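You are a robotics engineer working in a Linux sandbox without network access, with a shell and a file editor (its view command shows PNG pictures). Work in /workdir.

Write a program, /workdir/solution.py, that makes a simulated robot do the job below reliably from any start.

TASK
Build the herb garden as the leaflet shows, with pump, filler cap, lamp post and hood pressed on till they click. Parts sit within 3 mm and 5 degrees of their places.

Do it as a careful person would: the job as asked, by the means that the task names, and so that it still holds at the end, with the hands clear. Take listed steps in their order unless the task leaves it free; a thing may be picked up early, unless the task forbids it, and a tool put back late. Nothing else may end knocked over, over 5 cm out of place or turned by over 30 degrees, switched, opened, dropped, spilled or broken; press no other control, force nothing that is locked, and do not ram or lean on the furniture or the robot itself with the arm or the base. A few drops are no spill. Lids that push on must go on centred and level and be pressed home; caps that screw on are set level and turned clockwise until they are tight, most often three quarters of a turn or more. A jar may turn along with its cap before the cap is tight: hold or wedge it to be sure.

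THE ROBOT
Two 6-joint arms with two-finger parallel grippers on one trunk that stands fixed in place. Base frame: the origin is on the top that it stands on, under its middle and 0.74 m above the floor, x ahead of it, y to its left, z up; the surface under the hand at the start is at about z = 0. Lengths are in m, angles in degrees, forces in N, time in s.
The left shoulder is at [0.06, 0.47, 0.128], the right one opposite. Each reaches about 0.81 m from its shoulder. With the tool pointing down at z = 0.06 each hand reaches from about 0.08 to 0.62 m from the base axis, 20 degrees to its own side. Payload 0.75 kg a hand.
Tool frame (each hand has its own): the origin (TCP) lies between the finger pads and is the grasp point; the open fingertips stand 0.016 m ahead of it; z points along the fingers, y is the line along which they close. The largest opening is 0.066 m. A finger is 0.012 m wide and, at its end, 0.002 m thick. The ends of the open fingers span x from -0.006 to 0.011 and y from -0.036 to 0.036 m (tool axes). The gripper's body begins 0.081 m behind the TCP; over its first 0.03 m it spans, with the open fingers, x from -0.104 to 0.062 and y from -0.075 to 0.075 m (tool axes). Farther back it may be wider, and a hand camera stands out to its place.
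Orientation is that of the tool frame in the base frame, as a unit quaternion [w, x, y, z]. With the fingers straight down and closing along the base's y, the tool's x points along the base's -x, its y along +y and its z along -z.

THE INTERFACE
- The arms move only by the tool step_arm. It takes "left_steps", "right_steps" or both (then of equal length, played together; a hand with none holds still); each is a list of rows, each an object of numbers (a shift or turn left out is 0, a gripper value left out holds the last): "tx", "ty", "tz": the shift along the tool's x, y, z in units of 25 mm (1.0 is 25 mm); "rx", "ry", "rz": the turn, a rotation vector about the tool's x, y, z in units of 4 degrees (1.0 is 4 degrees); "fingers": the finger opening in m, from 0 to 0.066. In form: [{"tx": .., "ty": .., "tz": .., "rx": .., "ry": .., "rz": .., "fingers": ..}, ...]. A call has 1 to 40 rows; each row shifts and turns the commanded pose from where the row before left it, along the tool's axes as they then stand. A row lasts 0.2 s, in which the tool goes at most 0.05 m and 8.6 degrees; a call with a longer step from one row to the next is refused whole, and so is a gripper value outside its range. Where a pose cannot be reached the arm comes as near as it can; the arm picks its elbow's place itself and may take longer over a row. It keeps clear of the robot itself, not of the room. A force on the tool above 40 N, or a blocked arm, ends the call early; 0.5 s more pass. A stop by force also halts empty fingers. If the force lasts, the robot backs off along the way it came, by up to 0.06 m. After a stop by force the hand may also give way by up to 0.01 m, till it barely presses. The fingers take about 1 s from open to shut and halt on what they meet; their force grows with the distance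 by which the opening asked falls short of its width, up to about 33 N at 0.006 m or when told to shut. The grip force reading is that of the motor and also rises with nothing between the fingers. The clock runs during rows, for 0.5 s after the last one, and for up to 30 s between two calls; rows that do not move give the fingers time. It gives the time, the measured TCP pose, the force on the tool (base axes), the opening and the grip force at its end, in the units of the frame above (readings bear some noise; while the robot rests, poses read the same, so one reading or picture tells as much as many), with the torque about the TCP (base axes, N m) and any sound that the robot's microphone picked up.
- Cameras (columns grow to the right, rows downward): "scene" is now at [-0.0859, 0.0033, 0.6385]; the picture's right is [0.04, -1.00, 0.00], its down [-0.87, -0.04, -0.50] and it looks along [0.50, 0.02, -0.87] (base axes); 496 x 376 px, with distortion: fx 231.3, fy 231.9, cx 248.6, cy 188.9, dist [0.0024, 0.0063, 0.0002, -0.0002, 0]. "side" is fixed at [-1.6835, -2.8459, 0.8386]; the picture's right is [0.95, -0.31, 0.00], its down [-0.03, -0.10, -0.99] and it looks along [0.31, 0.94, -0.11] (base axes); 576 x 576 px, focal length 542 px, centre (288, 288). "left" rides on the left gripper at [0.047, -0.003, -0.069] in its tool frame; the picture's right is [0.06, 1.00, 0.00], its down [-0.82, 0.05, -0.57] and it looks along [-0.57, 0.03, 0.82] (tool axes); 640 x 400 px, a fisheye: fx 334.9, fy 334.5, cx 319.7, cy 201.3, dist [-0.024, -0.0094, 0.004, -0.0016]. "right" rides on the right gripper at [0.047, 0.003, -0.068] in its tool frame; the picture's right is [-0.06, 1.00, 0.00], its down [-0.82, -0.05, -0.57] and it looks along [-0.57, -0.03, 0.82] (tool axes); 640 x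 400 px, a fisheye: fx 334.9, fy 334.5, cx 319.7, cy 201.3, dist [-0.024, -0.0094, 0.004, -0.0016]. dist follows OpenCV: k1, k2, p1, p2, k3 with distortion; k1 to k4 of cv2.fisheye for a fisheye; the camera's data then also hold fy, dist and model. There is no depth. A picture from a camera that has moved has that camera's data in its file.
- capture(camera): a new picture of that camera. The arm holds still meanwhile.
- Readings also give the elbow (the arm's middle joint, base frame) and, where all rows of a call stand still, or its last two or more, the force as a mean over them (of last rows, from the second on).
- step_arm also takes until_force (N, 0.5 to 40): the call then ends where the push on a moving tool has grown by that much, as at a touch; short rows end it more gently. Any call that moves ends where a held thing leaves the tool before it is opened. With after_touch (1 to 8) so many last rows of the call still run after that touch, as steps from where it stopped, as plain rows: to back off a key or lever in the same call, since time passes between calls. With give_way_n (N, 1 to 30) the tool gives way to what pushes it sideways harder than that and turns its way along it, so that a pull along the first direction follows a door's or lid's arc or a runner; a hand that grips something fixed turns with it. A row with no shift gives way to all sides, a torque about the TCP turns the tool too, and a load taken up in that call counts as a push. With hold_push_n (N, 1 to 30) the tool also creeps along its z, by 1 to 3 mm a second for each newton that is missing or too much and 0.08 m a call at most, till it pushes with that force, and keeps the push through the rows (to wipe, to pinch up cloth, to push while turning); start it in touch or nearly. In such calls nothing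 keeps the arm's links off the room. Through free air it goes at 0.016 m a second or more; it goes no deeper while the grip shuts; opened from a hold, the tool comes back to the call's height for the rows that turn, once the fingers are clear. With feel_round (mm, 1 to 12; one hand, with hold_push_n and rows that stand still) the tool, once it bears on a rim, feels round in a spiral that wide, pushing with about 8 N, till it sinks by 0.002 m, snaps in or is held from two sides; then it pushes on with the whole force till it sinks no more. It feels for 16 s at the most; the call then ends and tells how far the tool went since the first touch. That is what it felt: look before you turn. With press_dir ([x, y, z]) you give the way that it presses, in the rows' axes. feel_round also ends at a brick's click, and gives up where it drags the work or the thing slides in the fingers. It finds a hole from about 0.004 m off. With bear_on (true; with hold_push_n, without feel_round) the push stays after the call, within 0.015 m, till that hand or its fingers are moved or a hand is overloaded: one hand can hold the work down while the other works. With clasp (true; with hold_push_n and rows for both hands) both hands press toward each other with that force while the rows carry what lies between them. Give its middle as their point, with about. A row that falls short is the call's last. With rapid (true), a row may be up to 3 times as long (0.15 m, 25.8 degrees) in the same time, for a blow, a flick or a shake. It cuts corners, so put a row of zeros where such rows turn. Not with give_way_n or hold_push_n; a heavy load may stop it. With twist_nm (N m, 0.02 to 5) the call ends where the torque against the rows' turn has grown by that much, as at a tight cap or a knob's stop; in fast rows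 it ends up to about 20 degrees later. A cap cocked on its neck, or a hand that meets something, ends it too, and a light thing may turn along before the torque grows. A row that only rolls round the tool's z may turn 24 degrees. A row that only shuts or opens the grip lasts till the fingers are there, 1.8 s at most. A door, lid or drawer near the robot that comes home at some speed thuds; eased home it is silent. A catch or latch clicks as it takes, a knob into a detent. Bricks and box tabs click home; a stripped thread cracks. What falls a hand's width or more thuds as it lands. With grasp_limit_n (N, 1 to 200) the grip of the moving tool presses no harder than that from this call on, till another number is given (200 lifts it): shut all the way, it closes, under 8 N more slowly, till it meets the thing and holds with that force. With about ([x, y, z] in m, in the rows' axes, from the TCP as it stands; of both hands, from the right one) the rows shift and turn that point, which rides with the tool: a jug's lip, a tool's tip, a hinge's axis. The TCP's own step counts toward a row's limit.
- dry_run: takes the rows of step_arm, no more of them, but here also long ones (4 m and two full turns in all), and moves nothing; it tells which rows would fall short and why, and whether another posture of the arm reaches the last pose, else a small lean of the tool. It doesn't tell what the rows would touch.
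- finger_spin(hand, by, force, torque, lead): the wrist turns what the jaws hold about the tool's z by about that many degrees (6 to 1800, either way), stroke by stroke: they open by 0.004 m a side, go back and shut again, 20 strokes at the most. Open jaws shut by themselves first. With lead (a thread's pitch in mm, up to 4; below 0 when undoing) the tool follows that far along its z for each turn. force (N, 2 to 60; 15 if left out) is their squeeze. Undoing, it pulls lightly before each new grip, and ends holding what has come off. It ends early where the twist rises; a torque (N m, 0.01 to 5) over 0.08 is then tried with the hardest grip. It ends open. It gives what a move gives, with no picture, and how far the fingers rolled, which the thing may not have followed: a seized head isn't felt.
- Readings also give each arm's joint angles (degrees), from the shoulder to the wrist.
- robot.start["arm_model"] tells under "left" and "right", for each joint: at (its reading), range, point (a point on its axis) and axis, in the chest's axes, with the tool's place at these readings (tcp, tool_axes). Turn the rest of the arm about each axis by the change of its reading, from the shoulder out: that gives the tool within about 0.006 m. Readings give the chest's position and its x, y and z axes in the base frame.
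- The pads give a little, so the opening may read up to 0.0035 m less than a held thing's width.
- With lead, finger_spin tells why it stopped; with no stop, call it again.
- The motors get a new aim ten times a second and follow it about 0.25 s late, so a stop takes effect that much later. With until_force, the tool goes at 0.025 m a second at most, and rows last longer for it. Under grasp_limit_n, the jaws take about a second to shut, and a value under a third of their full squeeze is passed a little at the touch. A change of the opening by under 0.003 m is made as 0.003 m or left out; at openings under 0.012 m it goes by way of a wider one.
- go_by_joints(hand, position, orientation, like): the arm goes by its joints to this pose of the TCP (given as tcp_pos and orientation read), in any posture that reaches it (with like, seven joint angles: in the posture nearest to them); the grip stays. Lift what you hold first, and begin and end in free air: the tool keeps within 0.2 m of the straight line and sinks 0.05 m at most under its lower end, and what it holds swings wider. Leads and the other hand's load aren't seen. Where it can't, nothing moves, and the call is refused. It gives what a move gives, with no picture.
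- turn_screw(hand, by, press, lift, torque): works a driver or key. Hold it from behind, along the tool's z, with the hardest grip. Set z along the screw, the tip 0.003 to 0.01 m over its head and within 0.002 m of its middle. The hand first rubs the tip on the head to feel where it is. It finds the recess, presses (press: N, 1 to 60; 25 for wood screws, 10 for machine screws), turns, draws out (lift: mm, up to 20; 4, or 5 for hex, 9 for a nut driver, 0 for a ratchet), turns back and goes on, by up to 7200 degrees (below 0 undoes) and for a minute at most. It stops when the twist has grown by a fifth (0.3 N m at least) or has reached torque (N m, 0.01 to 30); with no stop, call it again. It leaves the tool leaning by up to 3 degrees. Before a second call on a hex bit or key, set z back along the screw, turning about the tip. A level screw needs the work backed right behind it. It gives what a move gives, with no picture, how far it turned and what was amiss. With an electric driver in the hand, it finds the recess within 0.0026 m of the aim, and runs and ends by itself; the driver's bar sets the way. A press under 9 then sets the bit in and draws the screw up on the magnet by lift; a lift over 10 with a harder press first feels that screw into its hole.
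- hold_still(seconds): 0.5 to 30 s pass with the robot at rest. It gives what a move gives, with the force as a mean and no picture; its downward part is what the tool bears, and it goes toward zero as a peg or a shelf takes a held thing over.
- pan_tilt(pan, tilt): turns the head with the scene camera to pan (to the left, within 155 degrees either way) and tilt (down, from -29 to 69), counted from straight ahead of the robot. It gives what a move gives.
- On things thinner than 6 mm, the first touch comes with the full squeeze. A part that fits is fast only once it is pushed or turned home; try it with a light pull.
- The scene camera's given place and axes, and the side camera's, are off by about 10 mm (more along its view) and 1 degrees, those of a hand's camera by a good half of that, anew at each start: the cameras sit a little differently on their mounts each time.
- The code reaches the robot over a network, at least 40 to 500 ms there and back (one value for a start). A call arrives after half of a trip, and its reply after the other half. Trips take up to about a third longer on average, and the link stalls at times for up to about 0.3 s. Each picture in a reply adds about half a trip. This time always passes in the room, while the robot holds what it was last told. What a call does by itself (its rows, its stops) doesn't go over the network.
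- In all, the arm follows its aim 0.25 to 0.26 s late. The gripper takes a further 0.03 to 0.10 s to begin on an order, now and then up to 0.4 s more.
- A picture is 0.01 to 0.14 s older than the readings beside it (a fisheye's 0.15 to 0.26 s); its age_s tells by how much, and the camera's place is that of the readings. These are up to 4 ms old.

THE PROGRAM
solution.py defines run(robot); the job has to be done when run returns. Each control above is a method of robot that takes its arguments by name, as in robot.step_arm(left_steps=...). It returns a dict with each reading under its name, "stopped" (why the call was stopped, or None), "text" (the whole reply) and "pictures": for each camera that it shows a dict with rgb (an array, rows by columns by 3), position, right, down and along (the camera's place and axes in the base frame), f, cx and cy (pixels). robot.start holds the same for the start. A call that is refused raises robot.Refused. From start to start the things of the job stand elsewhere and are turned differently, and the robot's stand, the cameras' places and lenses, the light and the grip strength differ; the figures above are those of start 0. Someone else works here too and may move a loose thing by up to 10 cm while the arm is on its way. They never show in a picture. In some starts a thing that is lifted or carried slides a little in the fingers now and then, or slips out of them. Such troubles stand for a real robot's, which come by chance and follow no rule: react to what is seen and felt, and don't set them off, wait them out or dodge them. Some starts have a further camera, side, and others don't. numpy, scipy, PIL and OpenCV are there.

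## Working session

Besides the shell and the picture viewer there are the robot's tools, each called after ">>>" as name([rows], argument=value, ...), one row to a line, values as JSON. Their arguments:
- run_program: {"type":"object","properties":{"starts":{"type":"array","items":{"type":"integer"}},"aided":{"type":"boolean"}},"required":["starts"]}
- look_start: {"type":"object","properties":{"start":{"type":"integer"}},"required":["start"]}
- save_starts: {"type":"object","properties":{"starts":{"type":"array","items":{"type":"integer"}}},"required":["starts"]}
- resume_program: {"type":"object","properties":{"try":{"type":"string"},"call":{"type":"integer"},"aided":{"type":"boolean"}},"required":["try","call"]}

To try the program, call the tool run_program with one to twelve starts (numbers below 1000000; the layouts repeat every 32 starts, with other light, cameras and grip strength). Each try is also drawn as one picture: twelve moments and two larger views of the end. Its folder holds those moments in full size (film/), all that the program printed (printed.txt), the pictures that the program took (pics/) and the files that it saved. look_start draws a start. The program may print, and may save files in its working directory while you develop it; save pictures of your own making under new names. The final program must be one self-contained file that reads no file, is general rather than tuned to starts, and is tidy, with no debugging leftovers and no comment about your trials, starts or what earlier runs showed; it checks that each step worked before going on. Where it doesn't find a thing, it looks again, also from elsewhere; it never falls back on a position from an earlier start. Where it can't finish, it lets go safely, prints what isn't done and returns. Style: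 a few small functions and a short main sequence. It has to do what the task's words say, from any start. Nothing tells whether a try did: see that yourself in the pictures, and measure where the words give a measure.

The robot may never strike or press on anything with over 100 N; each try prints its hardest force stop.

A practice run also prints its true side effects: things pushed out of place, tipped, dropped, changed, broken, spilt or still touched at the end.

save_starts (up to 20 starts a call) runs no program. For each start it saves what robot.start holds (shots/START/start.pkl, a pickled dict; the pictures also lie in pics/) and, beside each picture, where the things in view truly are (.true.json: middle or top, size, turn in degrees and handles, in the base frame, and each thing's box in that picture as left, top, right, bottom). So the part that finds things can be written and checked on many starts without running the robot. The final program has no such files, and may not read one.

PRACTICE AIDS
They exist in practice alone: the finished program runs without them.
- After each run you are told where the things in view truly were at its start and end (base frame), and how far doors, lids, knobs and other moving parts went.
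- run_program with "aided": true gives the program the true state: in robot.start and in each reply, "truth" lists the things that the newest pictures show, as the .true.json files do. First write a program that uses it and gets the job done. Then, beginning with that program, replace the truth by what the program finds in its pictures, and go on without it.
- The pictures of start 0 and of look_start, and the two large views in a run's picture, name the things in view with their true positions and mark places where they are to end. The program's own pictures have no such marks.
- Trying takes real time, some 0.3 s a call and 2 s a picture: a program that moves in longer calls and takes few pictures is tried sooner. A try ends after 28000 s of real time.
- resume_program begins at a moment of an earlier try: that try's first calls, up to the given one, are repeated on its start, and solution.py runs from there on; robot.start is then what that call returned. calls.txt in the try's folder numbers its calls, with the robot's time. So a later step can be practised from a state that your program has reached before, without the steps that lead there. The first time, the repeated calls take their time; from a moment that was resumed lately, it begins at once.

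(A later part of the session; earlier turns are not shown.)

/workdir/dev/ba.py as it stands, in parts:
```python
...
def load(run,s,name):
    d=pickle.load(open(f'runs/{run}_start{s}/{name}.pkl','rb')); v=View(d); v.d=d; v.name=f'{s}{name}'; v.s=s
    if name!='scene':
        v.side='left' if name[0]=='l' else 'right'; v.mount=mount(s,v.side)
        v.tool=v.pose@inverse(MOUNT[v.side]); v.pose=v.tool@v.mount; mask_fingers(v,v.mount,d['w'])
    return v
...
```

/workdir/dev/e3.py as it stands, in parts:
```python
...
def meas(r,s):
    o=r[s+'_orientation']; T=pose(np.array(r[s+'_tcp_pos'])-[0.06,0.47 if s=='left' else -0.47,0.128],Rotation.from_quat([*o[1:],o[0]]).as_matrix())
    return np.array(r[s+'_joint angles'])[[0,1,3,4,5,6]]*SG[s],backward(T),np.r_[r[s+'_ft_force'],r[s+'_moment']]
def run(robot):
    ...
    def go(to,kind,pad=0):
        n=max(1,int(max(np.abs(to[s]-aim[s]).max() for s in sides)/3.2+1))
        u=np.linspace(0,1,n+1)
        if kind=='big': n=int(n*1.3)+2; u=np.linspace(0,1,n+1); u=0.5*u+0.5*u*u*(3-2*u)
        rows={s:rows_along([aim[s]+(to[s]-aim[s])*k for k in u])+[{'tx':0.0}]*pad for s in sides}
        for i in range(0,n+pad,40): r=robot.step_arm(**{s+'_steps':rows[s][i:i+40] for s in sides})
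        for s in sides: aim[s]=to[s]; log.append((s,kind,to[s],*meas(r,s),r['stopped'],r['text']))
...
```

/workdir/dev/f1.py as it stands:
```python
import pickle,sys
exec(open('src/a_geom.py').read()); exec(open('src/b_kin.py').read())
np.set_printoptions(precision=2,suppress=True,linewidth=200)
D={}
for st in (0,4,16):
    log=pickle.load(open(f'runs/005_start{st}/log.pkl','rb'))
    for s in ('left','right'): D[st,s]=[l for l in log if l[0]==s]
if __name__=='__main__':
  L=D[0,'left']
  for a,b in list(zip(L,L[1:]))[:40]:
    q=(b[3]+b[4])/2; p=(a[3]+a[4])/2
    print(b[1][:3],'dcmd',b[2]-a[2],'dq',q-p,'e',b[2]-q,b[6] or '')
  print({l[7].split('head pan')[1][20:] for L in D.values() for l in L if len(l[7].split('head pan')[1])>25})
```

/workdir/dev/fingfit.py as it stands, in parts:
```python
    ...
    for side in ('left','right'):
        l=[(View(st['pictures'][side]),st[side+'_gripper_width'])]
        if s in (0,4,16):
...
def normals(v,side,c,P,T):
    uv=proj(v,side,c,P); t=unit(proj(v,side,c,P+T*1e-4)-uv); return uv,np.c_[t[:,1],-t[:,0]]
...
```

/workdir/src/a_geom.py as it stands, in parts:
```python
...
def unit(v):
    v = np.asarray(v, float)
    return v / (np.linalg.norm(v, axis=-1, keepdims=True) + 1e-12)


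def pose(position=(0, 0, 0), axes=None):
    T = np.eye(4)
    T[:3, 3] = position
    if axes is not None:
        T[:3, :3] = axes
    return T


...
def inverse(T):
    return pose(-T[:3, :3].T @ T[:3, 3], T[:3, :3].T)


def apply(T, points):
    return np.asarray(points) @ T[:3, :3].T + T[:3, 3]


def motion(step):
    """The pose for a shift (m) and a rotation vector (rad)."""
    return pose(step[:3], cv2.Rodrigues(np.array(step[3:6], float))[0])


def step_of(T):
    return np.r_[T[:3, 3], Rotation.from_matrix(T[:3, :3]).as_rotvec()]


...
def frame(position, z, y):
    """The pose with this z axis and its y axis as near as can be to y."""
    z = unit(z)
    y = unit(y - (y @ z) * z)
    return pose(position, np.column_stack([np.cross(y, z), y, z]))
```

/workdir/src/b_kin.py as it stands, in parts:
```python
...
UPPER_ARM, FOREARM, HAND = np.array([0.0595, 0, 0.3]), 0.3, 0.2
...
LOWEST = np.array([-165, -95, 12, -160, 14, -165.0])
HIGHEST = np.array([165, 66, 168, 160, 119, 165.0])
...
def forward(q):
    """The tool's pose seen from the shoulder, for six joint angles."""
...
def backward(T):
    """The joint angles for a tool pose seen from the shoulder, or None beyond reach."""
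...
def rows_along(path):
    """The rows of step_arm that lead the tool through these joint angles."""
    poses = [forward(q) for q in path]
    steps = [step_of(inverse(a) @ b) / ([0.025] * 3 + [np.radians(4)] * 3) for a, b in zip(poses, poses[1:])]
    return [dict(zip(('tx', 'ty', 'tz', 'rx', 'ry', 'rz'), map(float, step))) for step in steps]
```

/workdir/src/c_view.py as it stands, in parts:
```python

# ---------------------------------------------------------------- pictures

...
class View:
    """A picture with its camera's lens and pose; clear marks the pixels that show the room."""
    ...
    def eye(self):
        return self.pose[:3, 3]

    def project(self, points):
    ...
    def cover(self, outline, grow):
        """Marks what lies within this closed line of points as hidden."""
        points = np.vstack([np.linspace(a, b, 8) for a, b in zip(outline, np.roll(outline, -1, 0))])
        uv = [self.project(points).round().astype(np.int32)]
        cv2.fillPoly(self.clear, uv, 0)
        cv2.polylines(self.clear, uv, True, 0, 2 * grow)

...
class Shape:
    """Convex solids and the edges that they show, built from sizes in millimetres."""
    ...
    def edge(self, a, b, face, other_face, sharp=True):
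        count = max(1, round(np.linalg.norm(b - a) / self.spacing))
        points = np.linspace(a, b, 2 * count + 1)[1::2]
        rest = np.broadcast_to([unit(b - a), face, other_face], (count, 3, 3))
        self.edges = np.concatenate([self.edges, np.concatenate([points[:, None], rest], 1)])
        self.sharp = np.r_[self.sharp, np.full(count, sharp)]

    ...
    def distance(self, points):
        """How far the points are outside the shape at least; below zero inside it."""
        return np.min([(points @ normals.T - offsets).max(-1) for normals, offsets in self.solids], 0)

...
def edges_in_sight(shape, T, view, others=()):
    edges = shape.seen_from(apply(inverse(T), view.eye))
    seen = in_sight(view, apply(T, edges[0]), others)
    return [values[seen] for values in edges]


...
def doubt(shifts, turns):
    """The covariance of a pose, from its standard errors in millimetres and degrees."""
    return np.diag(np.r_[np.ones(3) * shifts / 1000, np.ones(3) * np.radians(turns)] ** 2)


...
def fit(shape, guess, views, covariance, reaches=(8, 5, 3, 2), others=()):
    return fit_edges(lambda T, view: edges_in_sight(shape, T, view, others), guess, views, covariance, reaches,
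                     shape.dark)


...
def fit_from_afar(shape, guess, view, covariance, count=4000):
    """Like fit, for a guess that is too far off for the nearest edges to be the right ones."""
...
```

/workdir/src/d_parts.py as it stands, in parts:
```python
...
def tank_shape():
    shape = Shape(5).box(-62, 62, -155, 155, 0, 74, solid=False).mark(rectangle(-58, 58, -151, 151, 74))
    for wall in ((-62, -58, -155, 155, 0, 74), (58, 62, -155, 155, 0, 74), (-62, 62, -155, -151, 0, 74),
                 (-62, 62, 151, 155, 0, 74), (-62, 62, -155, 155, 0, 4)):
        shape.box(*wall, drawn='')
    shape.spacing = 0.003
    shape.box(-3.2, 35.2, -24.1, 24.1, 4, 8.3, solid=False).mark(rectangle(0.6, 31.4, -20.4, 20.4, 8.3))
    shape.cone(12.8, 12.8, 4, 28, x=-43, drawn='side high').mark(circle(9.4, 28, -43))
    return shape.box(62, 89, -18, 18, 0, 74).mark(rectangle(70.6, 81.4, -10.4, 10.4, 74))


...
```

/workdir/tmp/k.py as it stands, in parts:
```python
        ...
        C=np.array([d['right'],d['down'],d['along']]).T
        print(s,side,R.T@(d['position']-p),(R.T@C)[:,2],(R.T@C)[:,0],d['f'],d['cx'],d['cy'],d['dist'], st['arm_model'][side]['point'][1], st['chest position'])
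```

```bash
cd /workdir; cat >> dev/f3.py <<'E'
for j,cols in ((1,[0,2]),(2,[2]),(3,[3]),(4,[2]),(0,[]),(5,[])):
    for sg in (1,-1):
        m=(DQ[:,j]*sg>0.3); A=np.c_[np.ones(m.sum()),G[m][:,cols]]; c=np.linalg.lstsq(A,E[m,j],rcond=None)[0]; print(j,sg,c,(E[m,j]-A@c).std().round(2))
E
python3 dev/f3.py | tail -12
sed -i 's/rectangle(0.6, 31.4, -20.4, 20.4, 8.3)/rectangle(1.3, 30.7, -19.6, 19.6, 8.3)/' src/d_parts.py
cat > src/e_arm.py <<'E'


# ---------------------------------------------------------------- the arms

OPEN = 0.066
TIP = np.array([0.0035, 0, 0.0166])
READING_DOUBT = doubt(0.5, 0.08)
MOUNT_DOUBT = doubt(5.5, 0.45)
ERROR_SIZES = np.r_[[3.0] * 6, [0.01] * 3, [0.007] * 3, np.sqrt(np.diag(MOUNT_DOUBT))]
FINGER = np.array([[8.45, 0, 16.6], [-1.45, 0, 16.7], [-18.35, 4.67, -30], [-28, 7.3, -56], [-28, 60, -56],
                   [29, 60, -50], [29, 40, -38], [17.75, 22, -30], [8.45, 1.97, 16.6]]) / 1000


def finger_outline(width):
    """The edges of both fingers that their camera sees."""
    shape = Shape(2.5, dark=True)
    for side in (1, -1):
        corners = (FINGER + [0, width / 2, 0]) * [1, side, 1]
        for a, b, start, end in ((0, 1, 0.1, 0.9), (1, 2, 0.04, 0.8), (7, 8, 0.3, 0.96)):
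            a, b = corners[a], corners[b]
            to_eye = unit([0.047, 0, -0.068] - a)
            out = side * unit(np.cross(to_eye, b - a))
            shape.edge(a + start * (b - a), a + end * (b - a), unit(out + 2 * to_eye), unit(out - 2 * to_eye))
    return shape


def lag(q, way):
    """How far the motors' aim leads the joints that have just turned this way (0: they stand midway)."""
    elbow = 0.306 * math.sin(math.radians(q[1] + 11.2))
    hand = HAND * forward(np.r_[0, q[1:]])[:3, 2]
    middle = [0, -0.72 - 2.6 * elbow - hand[0], -0.38, 2.3 * hand[1], -0.7 * hand[0], 0]
    return middle + way * np.array([0.16, 0.74 + 1.6 * elbow, 0.41, 0.16, 0.2, 0.16])


def paced(path, stride):
    """The path of joint angles resampled, with a soft start and end; stride is the longest step in metres."""
    poses = [forward(q) for q in path]
    steps = np.array([step_of(inverse(a) @ b) for a, b in zip(poses, poses[1:])])
    sizes = np.max([np.linalg.norm(steps[:, :3], axis=1), 0.28 * np.linalg.norm(steps[:, 3:], axis=1),
                    0.004 * np.abs(np.diff(path, axis=0)).max(1)], 0)
    gone = np.r_[0, np.cumsum(sizes + 1e-9)]
    count = int(gone[-1] / stride) + 3 if gone[-1] > 0.004 else 1
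    speeds = np.minimum(np.minimum(np.arange(count), np.arange(count)[::-1]) + 1, 3)
    marks = gone[-1] * np.cumsum(speeds) / speeds.sum()
    return list(np.array([np.interp(marks, gone, joint) for joint in np.array(path).T]).T)


class Arm:
    """One arm. Its true geometry is learnt from what its camera sees of its own fingers and of the tank."""

    def __init__(self, robot, side):
        self.robot, self.side, self.outward = robot, side, 1 if side == 'left' else -1
        self.signs = np.array([-1, 1, 1, -1, 1, -1]) if side == 'left' else np.ones(6)
        self.shoulder = np.add(robot.start['chest position'], robot.start['arm_model'][side]['point'][1])
        along, right = [-0.574, 0.0346 * self.outward, 0.8182], [0.0603 * self.outward, 0.9982, 0]
        self.drawn_mount = frame([0.047, -0.003 * self.outward, -0.0682], along, np.cross(along, right))
        self.errors, self.error_doubt = np.zeros(18), np.diag(ERROR_SIZES ** 2)
        self.sightings = []
        self.load = None
        self.read(robot.start)
        self.aim = self.q + lag(self.q, 0)

    def read(self, reply):
        q = np.delete(reply[self.side + '_joint angles'], 2) * self.signs
        T = pose(reply[self.side + '_tcp_pos'] - self.shoulder,
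                 Rotation.from_quat(np.roll(reply[self.side + '_orientation'], -1)).as_matrix())
        other = backward(T)
        self.q = q if other is None or np.abs(other - q).max() > 0.4 else (q + other) / 2
        self.width, self.force = reply[self.side + '_gripper_width'], np.array(reply[self.side + '_ft_force'])
        self.text, self.stopped = reply['text'], reply['stopped']

    def tool_at(self, q, errors=None):
        errors = self.errors if errors is None else errors
        return pose(self.shoulder) @ motion(errors[6:12]) @ forward(q + errors[:6])

    @property
    def tool(self):
        return self.tool_at(self.q)

    def mount(self, errors=None):
        return self.drawn_mount @ motion((self.errors if errors is None else errors)[12:])

    def joints_for(self, T):
        q = backward(inverse(pose(self.shoulder) @ motion(self.errors[6:12])) @ T)
        if q is None:
            return None
        q = q - self.errors[:6]
        return q if (q > LOWEST).all() and (q < HIGHEST).all() and q[1] < 95 - q[2] / 4 else None

    # -- seeing

    def look(self):
        return self.placed(View(self.robot.capture(camera=self.side)['pictures'][self.side]))

    def placed(self, view):
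        view.pose = self.tool @ self.mount()
        for side in (1, -1):
            view.cover(apply(self.tool, (FINGER + [0, self.width / 2, 0]) * [1, side, 1]), 5)
        return view

    def expected(self, q, target, errors):
        """Where the camera should see a target; without one, where it should see the fingers."""
        return inverse(self.mount(errors)) @ (np.eye(4) if target is None else inverse(self.tool_at(q, errors)) @ target)

    def misfit(self, q, target, seen):
        """How far a sighting is from what is expected, and how that changes with the arm's errors."""
        misses = np.array([step_of(inverse(seen) @ self.expected(q, target, self.errors + 1e-3 * ERROR_SIZES * nudge))
                           for nudge in np.vstack([np.zeros(18), np.eye(18)])])
        return misses[0], (misses[1:] - misses[0]).T / (1e-3 * ERROR_SIZES)

    def learn(self, view, shape, target):
        """Improves the arm's geometry from a shape of known pose in the view; tells whether it was found."""
        expected = self.expected(self.q, target, self.errors)
        J = self.misfit(self.q, target, expected)[1]
        noise = READING_DOUBT / (25 if target is None else 1)
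        covariance = J @ self.error_doubt @ J.T + noise
        found = fit(shape, view.pose @ expected, [view], 4 * covariance, (12, 8, 5, 3, 2))
        if found.share < 0.8 and np.trace(covariance[:3, :3]) > 0.003 ** 2:
            found = max(found, fit_from_afar(shape, view.pose @ expected, view, 1.3 * covariance), key=lambda f: f.share)
        if found.share < 0.6 or found.count < 50:
            return False
        weight = np.linalg.solve(np.eye(6) + found.information @ noise, found.information)
        self.sightings.append((self.q, target, inverse(view.pose) @ found.pose, weight))
        for _ in range(3 if len(self.sightings) < 16 else 1):
            H, g = np.diag(ERROR_SIZES ** -2.0), self.errors / ERROR_SIZES ** 2
            for *sighting, weight in self.sightings:
                miss, J = self.misfit(*sighting)
                weight = weight / (1 + miss @ weight @ miss / 30 * (len(self.sightings) > 12))
                H, g = H + J.T @ weight @ J, g + J.T @ weight @ miss
            self.errors, self.error_doubt = self.errors - np.linalg.solve(H, g), np.linalg.inv(H)
        return True

    def calibrate_on(self, view, tank):
        """Takes a fresh view; returns whether both the fingers and the tank were found in it."""
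        return self.learn(view, finger_outline(self.width), None) and self.learn(self.placed(view), tank.shape, tank.pose)

    # -- moving

    def step(self, rows, **options):
        self.read(self.robot.step_arm(**{self.side + '_steps': rows}, **options))

    def send(self, aims, **options):
        path = [self.aim]
        for aim in aims:
            step = step_of(inverse(forward(path[-1])) @ forward(aim))
            parts = 1 + int(max(np.linalg.norm(step[:3]) / 0.046, np.linalg.norm(step[3:]) / 0.135))
            path += list(np.linspace(path[-1], aim, parts + 1)[1:])
        rows = rows_along(path)
        for some in np.array_split(rows, 1 + (len(rows) - 1) // 40):
            self.step(list(some), **options)
            if self.stopped:
                break
        self.aim = self.q.copy() if self.stopped else path[-1]

    def follow(self, path, stride=0.03, free=True):
        """Moves through these joint angles, leading each joint by what its friction holds back."""
        start, path = self.q, paced([self.q] + list(path), stride)
        aims, way = [], np.zeros(6)
        for before, q in zip([start] + path, path):
            way = np.where(np.abs(q - before) > 0.02, np.sign(q - before), way)
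            aims.append(q + lag(q, way))
        self.send(aims)
        if free and not self.stopped:
            lead, low, high = self.aim - self.q, lag(self.q, -1), lag(self.q, 1)
            moved = (self.q - path[max(0, len(path) - 4)] if len(path) > 3 else self.q - start) * way > 0.08
            self.aim += 0.7 * (np.where(moved, lag(self.q, way), np.clip(lead, low, high)) - lead)

    def line(self, start, end):
        """The joint angles along the straight way between two poses, or None where the arm cannot go."""
        step = step_of(inverse(start) @ end)
        count = 1 + int(max(np.linalg.norm(step[:3]) / 0.015, np.linalg.norm(step[3:]) / 0.1))
        path = [self.joints_for(start @ motion(step * k / count)) for k in range(1, count + 1)]
        return None if any(q is None for q in path) else path

    def glide(self, T, stride=0.012, free=True):
        path = self.line(self.tool, T)
        if path is None:
            raise Trouble('out of reach')
        self.follow(path, stride, free)

    def settle(self, T, across=0.001, height=0.0015, tries=5):
        """Corrects the pose till the fingertips are where they are meant to be."""
        for _ in range(tries):
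            miss = apply(self.tool, TIP) - apply(T, TIP)
            if np.hypot(*miss[:2]) < across and abs(miss[2]) < height:
                break
            self.glide(T)

    def fingers(self, width, force=200):
        self.step([{'fingers': float(np.clip(width, 0, OPEN))}, {'tx': 0.0}], grasp_limit_n=force)


class Trouble(Exception):
    """A step did not work out; the message says why."""
E
python3 - <<'E'
import re
s=open('/workdir/src/e_arm.py').read()
s=s.replace(" and q[1] < 95 - q[2] / 4 else None"," else None")
open('/workdir/src/e_arm.py','w').write(s)
E
cat > dev/off.py <<'E'
import pickle,glob,sys,time,copy,json
for _f in sorted(glob.glob('/workdir/src/[a-z]_*.py')): exec(compile(open(_f).read(),_f,'exec'))
np.set_printoptions(precision=2,suppress=True,linewidth=220)
class Fake:
    def __init__(s,n): s.start=pickle.load(open(f'/workdir/shots/{n%32}/start.pkl','rb'))
def mm(T): return step_of(T)*[1000,1000,1000,57.3,57.3,57.3]
def draw(view,things,scale=1.0,label='',crop=None,gamma=0.75,others=()):
    im=(np.clip(view.image/255,0,1)**gamma*255).astype(np.uint8)[:,:,::-1]; im=cv2.resize(im,None,fx=scale,fy=scale,interpolation=cv2.INTER_CUBIC); U=np.zeros((0,2))
    for t in things:
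        P=apply(t.pose,edges_in_sight(t.shape,t.pose,view,[o for o in others if o is not t])[0]); u=(view.project(P)+.5)*scale-.5
        if not len(U): U=u
        for x in u: im[max(0,int(round(x[1]))):int(round(x[1]))+1+(scale>1.4),max(0,int(round(x[0]))):int(round(x[0]))+1+(scale>1.4)]=(255,0,255)
    if crop:
        c=U.mean(0).astype(int) if len(U) else np.array([0,0]); im=cv2.copyMakeBorder(im,crop,crop,crop,crop,0)[c[1]+crop//2:c[1]+crop//2+crop,c[0]+crop//2:c[0]+crop//2+crop]
    im=im[::-1,::-1].copy() if view.fisheye else im.copy()
    cv2.putText(im,label,(5,18),0,0.55,(0,255,255),2); return im
def sheet(ims,cols,out='/workdir/tmp/a.png'):
    h=max(i.shape[0] for i in ims); w=max(i.shape[1] for i in ims); ims=[cv2.copyMakeBorder(i,0,h-i.shape[0],0,w-i.shape[1],0) for i in ims]
    while len(ims)%cols: ims.append(ims[0]*0)
    cv2.imwrite(out,np.vstack([np.hstack(ims[i:i+cols]) for i in range(0,len(ims),cols)]))
E
python3 - <<'E'
s=open('/workdir/src/c_view.py').read()
s=s.replace("""        return np.min([(points @ normals.T - offsets).max(-1) for normals, offsets in self.solids], 0)""","""        return np.min([(points @ normals.T - offsets).max(-1) for normals, offsets in self.solids], 0)""")
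open('/workdir/src/c_view.py','w').write(s)
E
cat > dev/t1.py <<'E'
exec(open('dev/off.py').read())
t0=time.time(); bad=[]
for s in range(32):
  for side in ('left','right'):
    r=Fake(s); a=Arm(r,side); v=View(r.start['pictures'][side]); ok=a.learn(v,finger_outline(a.width),None)
    T=v.pose@inverse(a.mount()); f=fit(finger_outline(a.width),T,[v],doubt(0.1,0.01),(2,))
    print(s,side,ok,'%.2f'%f.share,f.count,a.errors[12:]*[1000,1000,1000,57,57,57],np.sqrt(np.diag(a.error_doubt))[12:]*[1000,1000,1000,57,57,57])
    if f.share<0.9: bad.append(draw(v,[type('o',(),dict(pose=T,shape=finger_outline(a.width)))],0.8,f'{s}{side}'))
print(time.time()-t0)
if bad: sheet(bad[:9],3)
E
python3 dev/t1.py
```

```text
1 1 [ 0.06 -1.38 -1.48] 0.24
1 -1 [-1.68 -4.27 -0.82] 0.24
2 1 [-0.    1.26] 0.28
2 -1 [-0.79 -0.19] 0.35
3 1 [0.11 2.14] 0.16
3 -1 [-0.16  2.59] 0.15
4 1 [ 0.21 -1.66] 0.27
4 -1 [-0.19 -0.57] 0.22
0 1 [0.18] 0.14
0 -1 [-0.14] 0.13
5 1 [0.17] 0.21
5 -1 [-0.14] 0.2
0 left False 0.06 64 [0. 0. 0. 0. 0. 0.] [5.5  5.5  5.5  0.45 0.45 0.45]
0 right False 0.00 64 [0. 0. 0. 0. 0. 0.] [5.5  5.5  5.5  0.45 0.45 0.45]
1 left False 0.02 64 [0. 0. 0. 0. 0. 0.] [5.5  5.5  5.5  0.45 0.45 0.45]
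1 right False 0.00 64 [0. 0. 0. 0. 0. 0.] [5.5  5.5  5.5  0.45 0.45 0.45]
2 left False 0.03 64 [0. 0. 0. 0. 0. 0.] [5.5  5.5  5.5  0.45 0.45 0.45]
2 right False 0.03 64 [0. 0. 0. 0. 0. 0.] [5.5  5.5  5.5  0.45 0.45 0.45]
3 left False 0.02 64 [0. 0. 0. 0. 0. 0.] [5.5  5.5  5.5  0.45 0.45 0.45]
3 right False 0.02 64 [0. 0. 0. 0. 0. 0.] [5.5  5.5  5.5  0.45 0.45 0.45]
4 left False 0.02 64 [0. 0. 0. 0. 0. 0.] [5.5  5.5  5.5  0.45 0.45 0.45]
4 right False 0.05 64 [0. 0. 0. 0. 0. 0.] [5.5  5.5  5.5  0.45 0.45 0.45]
5 left False 0.02 64 [0. 0. 0. 0. 0. 0.] [5.5  5.5  5.5  0.45 0.45 0.45]
5 right False 0.05 64 [0. 0. 0. 0. 0. 0.] [5.5  5.5  5.5  0.45 0.45 0.45]
6 left False 0.03 64 [0. 0. 0. 0. 0. 0.] [5.5  5.5  5.5  0.45 0.45 0.45]
6 right False 0.03 64 [0. 0. 0. 0. 0. 0.] [5.5  5.5  5.5  0.45 0.45 0.45]
7 left False 0.05 64 [0. 0. 0. 0. 0. 0.] [5.5  5.5  5.5  0.45 0.45 0.45]
7 right False 0.03 64 [0. 0. 0. 0. 0. 0.] [5.5  5.5  5.5  0.45 0.45 0.45]
8 left False 0.00 64 [0. 0. 0. 0. 0. 0.] [5.5  5.5  5.5  0.45 0.45 0.45]
8 right False 0.02 64 [0. 0. 0. 0. 0. 0.] [5.5  5.5  5.5  0.45 0.45 0.45]
9 left False 0.02 64 [0. 0. 0. 0. 0. 0.] [5.5  5.5  5.5  0.45 0.45 0.45]
9 right False 0.05 64 [0. 0. 0. 0. 0. 0.] [5.5  5.5  5.5  0.45 0.45 0.45]
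10 left False 0.03 64 [0. 0. 0. 0. 0. 0.] [5.5  5.5  5.5  0.45 0.45 0.45]
10 right False 0.00 64 [0. 0. 0. 0. 0. 0.] [5.5  5.5  5.5  0.45 0.45 0.45]
11 left False 0.03 64 [0. 0. 0. 0. 0. 0.] [5.5  5.5  5.5  0.45 0.45 0.45]
11 right False 0.00 64 [0. 0. 0. 0. 0. 0.] [5.5  5.5  5.5  0.45 0.45 0.45]
12 left False 0.02 64 [0. 0. 0. 0. 0. 0.] [5.5  5.5  5.5  0.45 0.45 0.45]
12 right False 0.02 64 [0. 0. 0. 0. 0. 0.] [5.5  5.5  5.5  0.45 0.45 0.45]
13 left False 0.00 64 [0. 0. 0. 0. 0. 0.] [5.5  5.5  5.5  0.45 0.45 0.45]
13 right False 0.02 64 [0. 0. 0. 0. 0. 0.] [5.5  5.5  5.5  0.45 0.45 0.45]
14 left False 0.03 64 [0. 0. 0. 0. 0. 0.] [5.5  5.5  5.5  0.45 0.45 0.45]
14 right False 0.02 64 [0. 0. 0. 0. 0. 0.] [5.5  5.5  5.5  0.45 0.45 0.45]
15 left False 0.03 64 [0. 0. 0. 0. 0. 0.] [5.5  5.5  5.5  0.45 0.45 0.45]
15 right False 0.06 64 [0. 0. 0. 0. 0. 0.] [5.5  5.5  5.5  0.45 0.45 0.45]
16 left False 0.03 64 [0. 0. 0. 0. 0. 0.] [5.5  5.5  5.5  0.45 0.45 0.45]
16 right False 0.02 64 [0. 0. 0. 0. 0. 0.] [5.5  5.5  5.5  0.45 0.45 0.45]
17 left False 0.00 64 [0. 0. 0. 0. 0. 0.] [5.5  5.5  5.5  0.45 0.45 0.45]
17 right False 0.03 64 [0. 0. 0. 0. 0. 0.] [5.5  5.5  5.5  0.45 0.45 0.45]
18 left False 0.00 64 [0. 0. 0. 0. 0. 0.] [5.5  5.5  5.5  0.45 0.45 0.45]
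18 right False 0.06 64 [0. 0. 0. 0. 0. 0.] [5.5  5.5  5.5  0.45 0.45 0.45]
19 left False 0.06 64 [0. 0. 0. 0. 0. 0.] [5.5  5.5  5.5  0.45 0.45 0.45]
19 right False 0.03 64 [0. 0. 0. 0. 0. 0.] [5.5  5.5  5.5  0.45 0.45 0.45]
20 left False 0.06 64 [0. 0. 0. 0. 0. 0.] [5.5  5.5  5.5  0.45 0.45 0.45]
20 right False 0.00 64 [0. 0. 0. 0. 0. 0.] [5.5  5.5  5.5  0.45 0.45 0.45]
21 left False 0.03 64 [0. 0. 0. 0. 0. 0.] [5.5  5.5  5.5  0.45 0.45 0.45]
21 right False 0.03 64 [0. 0. 0. 0. 0. 0.] [5.5  5.5  5.5  0.45 0.45 0.45]
22 left False 0.02 64 [0. 0. 0. 0. 0. 0.] [5.5  5.5  5.5  0.45 0.45 0.45]
22 right False 0.06 64 [0. 0. 0. 0. 0. 0.] [5.5  5.5  5.5  0.45 0.45 0.45]
23 left False 0.02 64 [0. 0. 0. 0. 0. 0.] [5.5  5.5  5.5  0.45 0.45 0.45]
23 right False 0.00 64 [0. 0. 0. 0. 0. 0.] [5.5  5.5  5.5  0.45 0.45 0.45]
24 left False 0.03 64 [0. 0. 0. 0. 0. 0.] [5.5  5.5  5.5  0.45 0.45 0.45]
24 right False 0.05 64 [0. 0. 0. 0. 0. 0.] [5.5  5.5  5.5  0.45 0.45 0.45]
25 left False 0.00 64 [0. 0. 0. 0. 0. 0.] [5.5  5.5  5.5  0.45 0.45 0.45]
25 right False 0.00 64 [0. 0. 0. 0. 0. 0.] [5.5  5.5  5.5  0.45 0.45 0.45]
26 left False 0.00 64 [0. 0. 0. 0. 0. 0.] [5.5  5.5  5.5  0.45 0.45 0.45]
26 right False 0.00 64 [0. 0. 0. 0. 0. 0.] [5.5  5.5  5.5  0.45 0.45 0.45]
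27 left False 0.00 64 [0. 0. 0. 0. 0. 0.] [5.5  5.5  5.5  0.45 0.45 0.45]
27 right False 0.02 64 [0. 0. 0. 0. 0. 0.] [5.5  5.5  5.5  0.45 0.45 0.45]
28 left False 0.03 64 [0. 0. 0. 0. 0. 0.] [5.5  5.5  5.5  0.45 0.45 0.45]
28 right False 0.00 64 [0. 0. 0. 0. 0. 0.] [5.5  5.5  5.5  0.45 0.45 0.45]
29 left False 0.00 64 [0. 0. 0. 0. 0. 0.] [5.5  5.5  5.5  0.45 0.45 0.45]
29 right False 0.00 64 [0. 0. 0. 0. 0. 0.] [5.5  5.5  5.5  0.45 0.45 0.45]
30 left False 0.00 64 [0. 0. 0. 0. 0. 0.] [5.5  5.5  5.5  0.45 0.45 0.45]
30 right False 0.03 64 [0. 0. 0. 0. 0. 0.] [5.5  5.5  5.5  0.45 0.45 0.45]
31 left False 0.02 64 [0. 0. 0. 0. 0. 0.] [5.5  5.5  5.5  0.45 0.45 0.45]
31 right False 0.06 64 [0. 0. 0. 0. 0. 0.] [5.5  5.5  5.5  0.45 0.45 0.45]
15.212384700775146
```

```bash
cd /workdir; sed -i 's/out = side \* unit(np.cross(to_eye, b - a))/out = side * unit(np.cross(b - a, to_eye))/; s/MOUNT_DOUBT = doubt(5.5, 0.45)/MOUNT_DOUBT = doubt([3.7, 3.7, 7], 0.45)/' src/e_arm.py; sed -i 's/np.ones(3) \* shifts \/ 1000/np.ones(3) * shifts * 0.001/' src/c_view.py
python3 - <<'E'
s=open('/workdir/src/e_arm.py').read()
s=s.replace("""    middle = [0, -0.72 - 2.6 * elbow - hand[0], -0.38, 2.3 * hand[1], -0.7 * hand[0], 0]
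    return middle + way * np.array([0.16, 0.74 + 1.6 * elbow, 0.41, 0.16, 0.2, 0.16])""","""    middle = [0, -0.81 - 2.8 * elbow - 1.1 * hand[0], -0.39, 2.3 * hand[1], -hand[0], 0]
    return middle + way * np.array([0.16, 0.87 + 1.45 * elbow, 0.41, 0.15, 0.2, 0.16])""")
open('/workdir/src/e_arm.py','w').write(s)
E
python3 dev/t1.py
```

```text
0 left True 0.98 64 [ 1.49  3.81  7.52  0.    0.23 -0.14] [0.49 0.35 0.22 0.26 0.29 0.09]
0 right True 0.98 64 [-2.1   4.48 -3.22 -0.05 -0.09  0.15] [0.58 0.42 0.27 0.28 0.32 0.1 ]
1 left True 0.97 64 [-3.8  -3.25  2.61  0.06 -0.11  0.02] [0.57 0.4  0.26 0.28 0.33 0.1 ]
1 right True 0.95 64 [ 1.95  6.57 -2.65 -0.37  0.2  -0.09] [0.56 0.42 0.27 0.28 0.31 0.1 ]
2 left True 1.00 64 [-3.55 -3.21  6.58  0.05  0.09 -0.09] [0.53 0.35 0.24 0.26 0.32 0.09]
2 right True 0.75 64 [ 2.39 -3.26  7.41  0.12  0.39 -1.14] [0.65 0.39 0.42 0.3  0.39 0.12]
3 left True 0.91 64 [-1.4   1.01  6.75 -0.24  0.33 -0.36] [0.52 0.37 0.25 0.27 0.31 0.1 ]
3 right True 1.00 64 [ 1.11 -3.63 -1.07  0.27  0.21  0.16] [0.6  0.42 0.26 0.28 0.33 0.1 ]
4 left True 0.89 64 [ 3.37 -1.09 12.14 -0.09  0.15 -0.06] [0.49 0.37 0.23 0.28 0.31 0.1 ]
4 right True 0.97 64 [-1.09  7.13  7.63 -0.39  0.26 -0.29] [0.48 0.35 0.23 0.26 0.29 0.1 ]
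5 left True 0.89 64 [-2.5   2.44 12.24 -0.39 -0.22 -0.08] [0.46 0.33 0.22 0.26 0.29 0.09]
5 right True 1.00 64 [ 4.32 -5.28  2.05 -0.45 -0.18 -0.69] [0.58 0.39 0.27 0.28 0.33 0.1 ]
6 left True 0.88 64 [-0.7  -1.04 -2.2  -0.05  0.28 -1.19] [0.68 0.45 0.45 0.31 0.38 0.13]
6 right True 0.97 64 [-1.81 -5.05  8.1  -0.01 -0.22  0.52] [0.54 0.35 0.23 0.26 0.32 0.09]
7 left True 1.00 64 [ 6.21 -4.18 -9.52  0.19  0.01 -0.21] [0.68 0.47 0.31 0.3  0.35 0.11]
7 right True 0.88 64 [ 2.26 -0.93  3.83  0.17  0.34 -0.97] [0.59 0.39 0.31 0.28 0.35 0.11]
8 left True 0.98 64 [-5.66  1.91  1.86 -0.18  0.14 -0.09] [0.54 0.38 0.28 0.26 0.31 0.1 ]
8 right True 0.89 64 [ 4.42 -2.63  9.22  0.12 -0.02 -0.  ] [0.51 0.37 0.24 0.28 0.31 0.1 ]
9 left True 0.75 64 [ 0.71 -2.12  0.23 -0.07  0.32 -1.39] [0.7  0.45 0.44 0.32 0.39 0.13]
9 right True 0.97 64 [-1.8   0.82 -3.11 -0.28  0.01  0.14] [0.6  0.42 0.27 0.28 0.33 0.1 ]
10 left True 0.94 64 [6.25 1.6  0.98 0.04 0.54 0.06] [0.57 0.42 0.26 0.3  0.33 0.1 ]
10 right True 0.98 64 [-2.36  2.04 -0.27  0.01 -0.09  0.42] [0.56 0.4  0.26 0.27 0.32 0.1 ]
11 left True 0.89 64 [ 3.88 -3.45  7.68  0.34  0.2  -0.03] [0.55 0.38 0.23 0.3  0.33 0.1 ]
11 right True 0.98 64 [-3.31 -2.43 13.8  -0.43 -0.28  0.69] [0.48 0.31 0.21 0.25 0.3  0.09]
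12 left True 0.86 64 [-0.01  0.16 -6.58 -0.09 -0.01  0.55] [0.64 0.49 0.31 0.32 0.34 0.11]
12 right True 0.89 64 [-2.04  2.65 16.15  0.23 -0.05  0.01] [0.43 0.3  0.21 0.25 0.28 0.09]
13 left True 0.98 64 [-1.12  3.93  3.44  0.23  0.13  0.  ] [0.52 0.37 0.25 0.26 0.3  0.09]
13 right True 0.98 64 [ 1.09  2.82 -5.91  0.01 -0.08 -0.03] [0.61 0.45 0.28 0.29 0.32 0.1 ]
14 left True 0.98 64 [ 7.93  3.07  3.91  0.37  0.21 -0.38] [0.53 0.37 0.27 0.27 0.31 0.09]
14 right True 0.92 64 [-4.04 -2.1  -1.82  0.04 -0.11 -0.07] [0.61 0.42 0.26 0.29 0.33 0.1 ]
15 left True 0.83 64 [5.24 1.13 8.12 0.03 0.13 0.06] [0.51 0.37 0.27 0.27 0.31 0.1 ]
15 right True 0.84 64 [-0.2  -1.48  1.93 -0.17 -0.43  1.26] [0.64 0.43 0.34 0.32 0.37 0.12]
16 left True 0.95 64 [ 3.61  1.09  5.95  0.19  0.26 -0.4 ] [0.52 0.38 0.23 0.27 0.31 0.1 ]
16 right True 0.98 64 [ 0.46  5.   -7.01 -0.35 -0.16 -0.43] [0.61 0.45 0.28 0.29 0.32 0.1 ]
17 left True 0.81 64 [ 1.31 -2.26 -1.18 -0.14  0.14 -0.13] [0.62 0.43 0.27 0.31 0.34 0.11]
17 right True 0.92 64 [-2.92  2.77 -0.22  0.21 -0.18 -0.15] [0.57 0.42 0.26 0.3  0.32 0.1 ]
18 left True 0.86 64 [ 0.13 -2.97  0.79 -0.25  0.12  0.11] [0.6  0.41 0.27 0.29 0.34 0.11]
18 right True 0.98 64 [ 2.78 -4.56  2.25 -0.07 -0.28 -0.15] [0.58 0.38 0.26 0.27 0.33 0.1 ]
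19 left True 0.89 64 [-0.14 -1.95 -0.83  0.05  0.13 -0.3 ] [0.59 0.42 0.28 0.28 0.33 0.1 ]
19 right True 1.00 64 [ 2.77 -2.11 -5.01  0.05 -0.13  0.09] [0.63 0.43 0.28 0.28 0.34 0.1 ]
20 left True 0.70 64 [ 0.18 -6.83 10.84  0.13  0.28 -1.04] [0.63 0.38 0.35 0.31 0.39 0.12]
20 right True 0.97 64 [ 0.1  -2.37 -3.44  0.06  0.04  0.98] [0.61 0.42 0.27 0.28 0.34 0.1 ]
21 left True 0.88 64 [-0.18 -6.03 -0.07  0.06 -0.03 -0.05] [0.62 0.43 0.26 0.29 0.35 0.11]
21 right True 0.95 64 [ 2.66  1.35  8.77 -0.08 -0.3   0.06] [0.49 0.34 0.23 0.26 0.3  0.09]
22 left True 0.92 64 [ 6.48  6.69  2.9   0.13  0.45 -0.04] [0.52 0.39 0.26 0.27 0.3  0.1 ]
22 right True 0.92 64 [ 4.45 -7.46  5.15 -0.05  0.14  0.39] [0.57 0.4  0.25 0.28 0.34 0.11]
23 left True 0.95 64 [-0.57  0.73  1.15 -0.05 -0.04  0.32] [0.56 0.4  0.25 0.28 0.32 0.1 ]
23 right True 0.97 64 [-2.36  4.51  3.32  0.29 -0.3   0.74] [0.53 0.37 0.24 0.26 0.3  0.1 ]
24 left True 0.80 64 [ 1.51 -0.3   2.92 -0.07  0.05 -0.36] [0.58 0.42 0.25 0.31 0.33 0.11]
24 right True 1.00 64 [-0.75  1.48  7.64  0.21  0.02 -0.08] [0.5  0.34 0.23 0.26 0.3  0.09]
25 left True 0.94 64 [-3.59  3.79 13.27 -0.64  0.12 -0.  ] [0.45 0.32 0.22 0.25 0.29 0.1 ]
25 right True 0.92 64 [ 1.29  2.1  -0.1   0.05  0.02 -0.35] [0.58 0.41 0.26 0.28 0.32 0.1 ]
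26 left True 0.92 64 [1.93 3.38 5.69 0.32 0.06 0.6 ] [0.51 0.36 0.25 0.27 0.3  0.09]
26 right True 0.91 64 [ 0.49  2.95 -0.84  0.07 -0.19 -0.26] [0.58 0.41 0.28 0.28 0.33 0.11]
27 left True 0.98 64 [-1.55  5.98 -1.43  0.05  0.    0.37] [0.57 0.43 0.27 0.29 0.32 0.1 ]
27 right True 0.92 64 [  3.23   2.58 -13.62  -0.12   0.     0.14] [0.68 0.57 0.32 0.33 0.34 0.12]
28 left True 1.00 64 [-10.95   3.14   9.14   0.19  -0.4    0.31] [0.46 0.33 0.26 0.25 0.29 0.09]
28 right True 0.98 64 [-0.79 -3.01 -7.92  0.3   0.13 -0.02] [0.66 0.46 0.29 0.29 0.35 0.11]
29 left True 0.83 64 [-0.36 -1.7   6.49  0.17  0.07  0.37] [0.63 0.37 0.34 0.28 0.37 0.11]
29 right True 1.00 64 [ 0.63  0.51 17.22 -0.21 -0.04  0.21] [0.42 0.28 0.2  0.23 0.28 0.08]
30 left True 0.86 64 [  4.35   4.59 -10.56   0.16   0.19  -0.82] [0.65 0.53 0.33 0.31 0.34 0.12]
30 right True 0.88 64 [-1.76 -1.64 -3.39 -0.15  0.26 -1.15] [0.7  0.46 0.45 0.31 0.38 0.13]
31 left True 0.83 64 [ 3.06  1.68  8.42 -0.28 -0.01  0.07] [0.52 0.38 0.23 0.29 0.31 0.1 ]
31 right True 0.98 64 [ 3.34 -5.59 -3.32  0.1   0.   -0.51] [0.63 0.44 0.28 0.29 0.34 0.11]
12.895917892456055
```

```bash
cd /workdir; sed -i 's/if f.share<0.9: bad.append/if abs(a.errors[17])>0.0165: bad.append/' dev/t1.py; python3 dev/t1.py | tail -1
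```

```text
7.932290315628052
```

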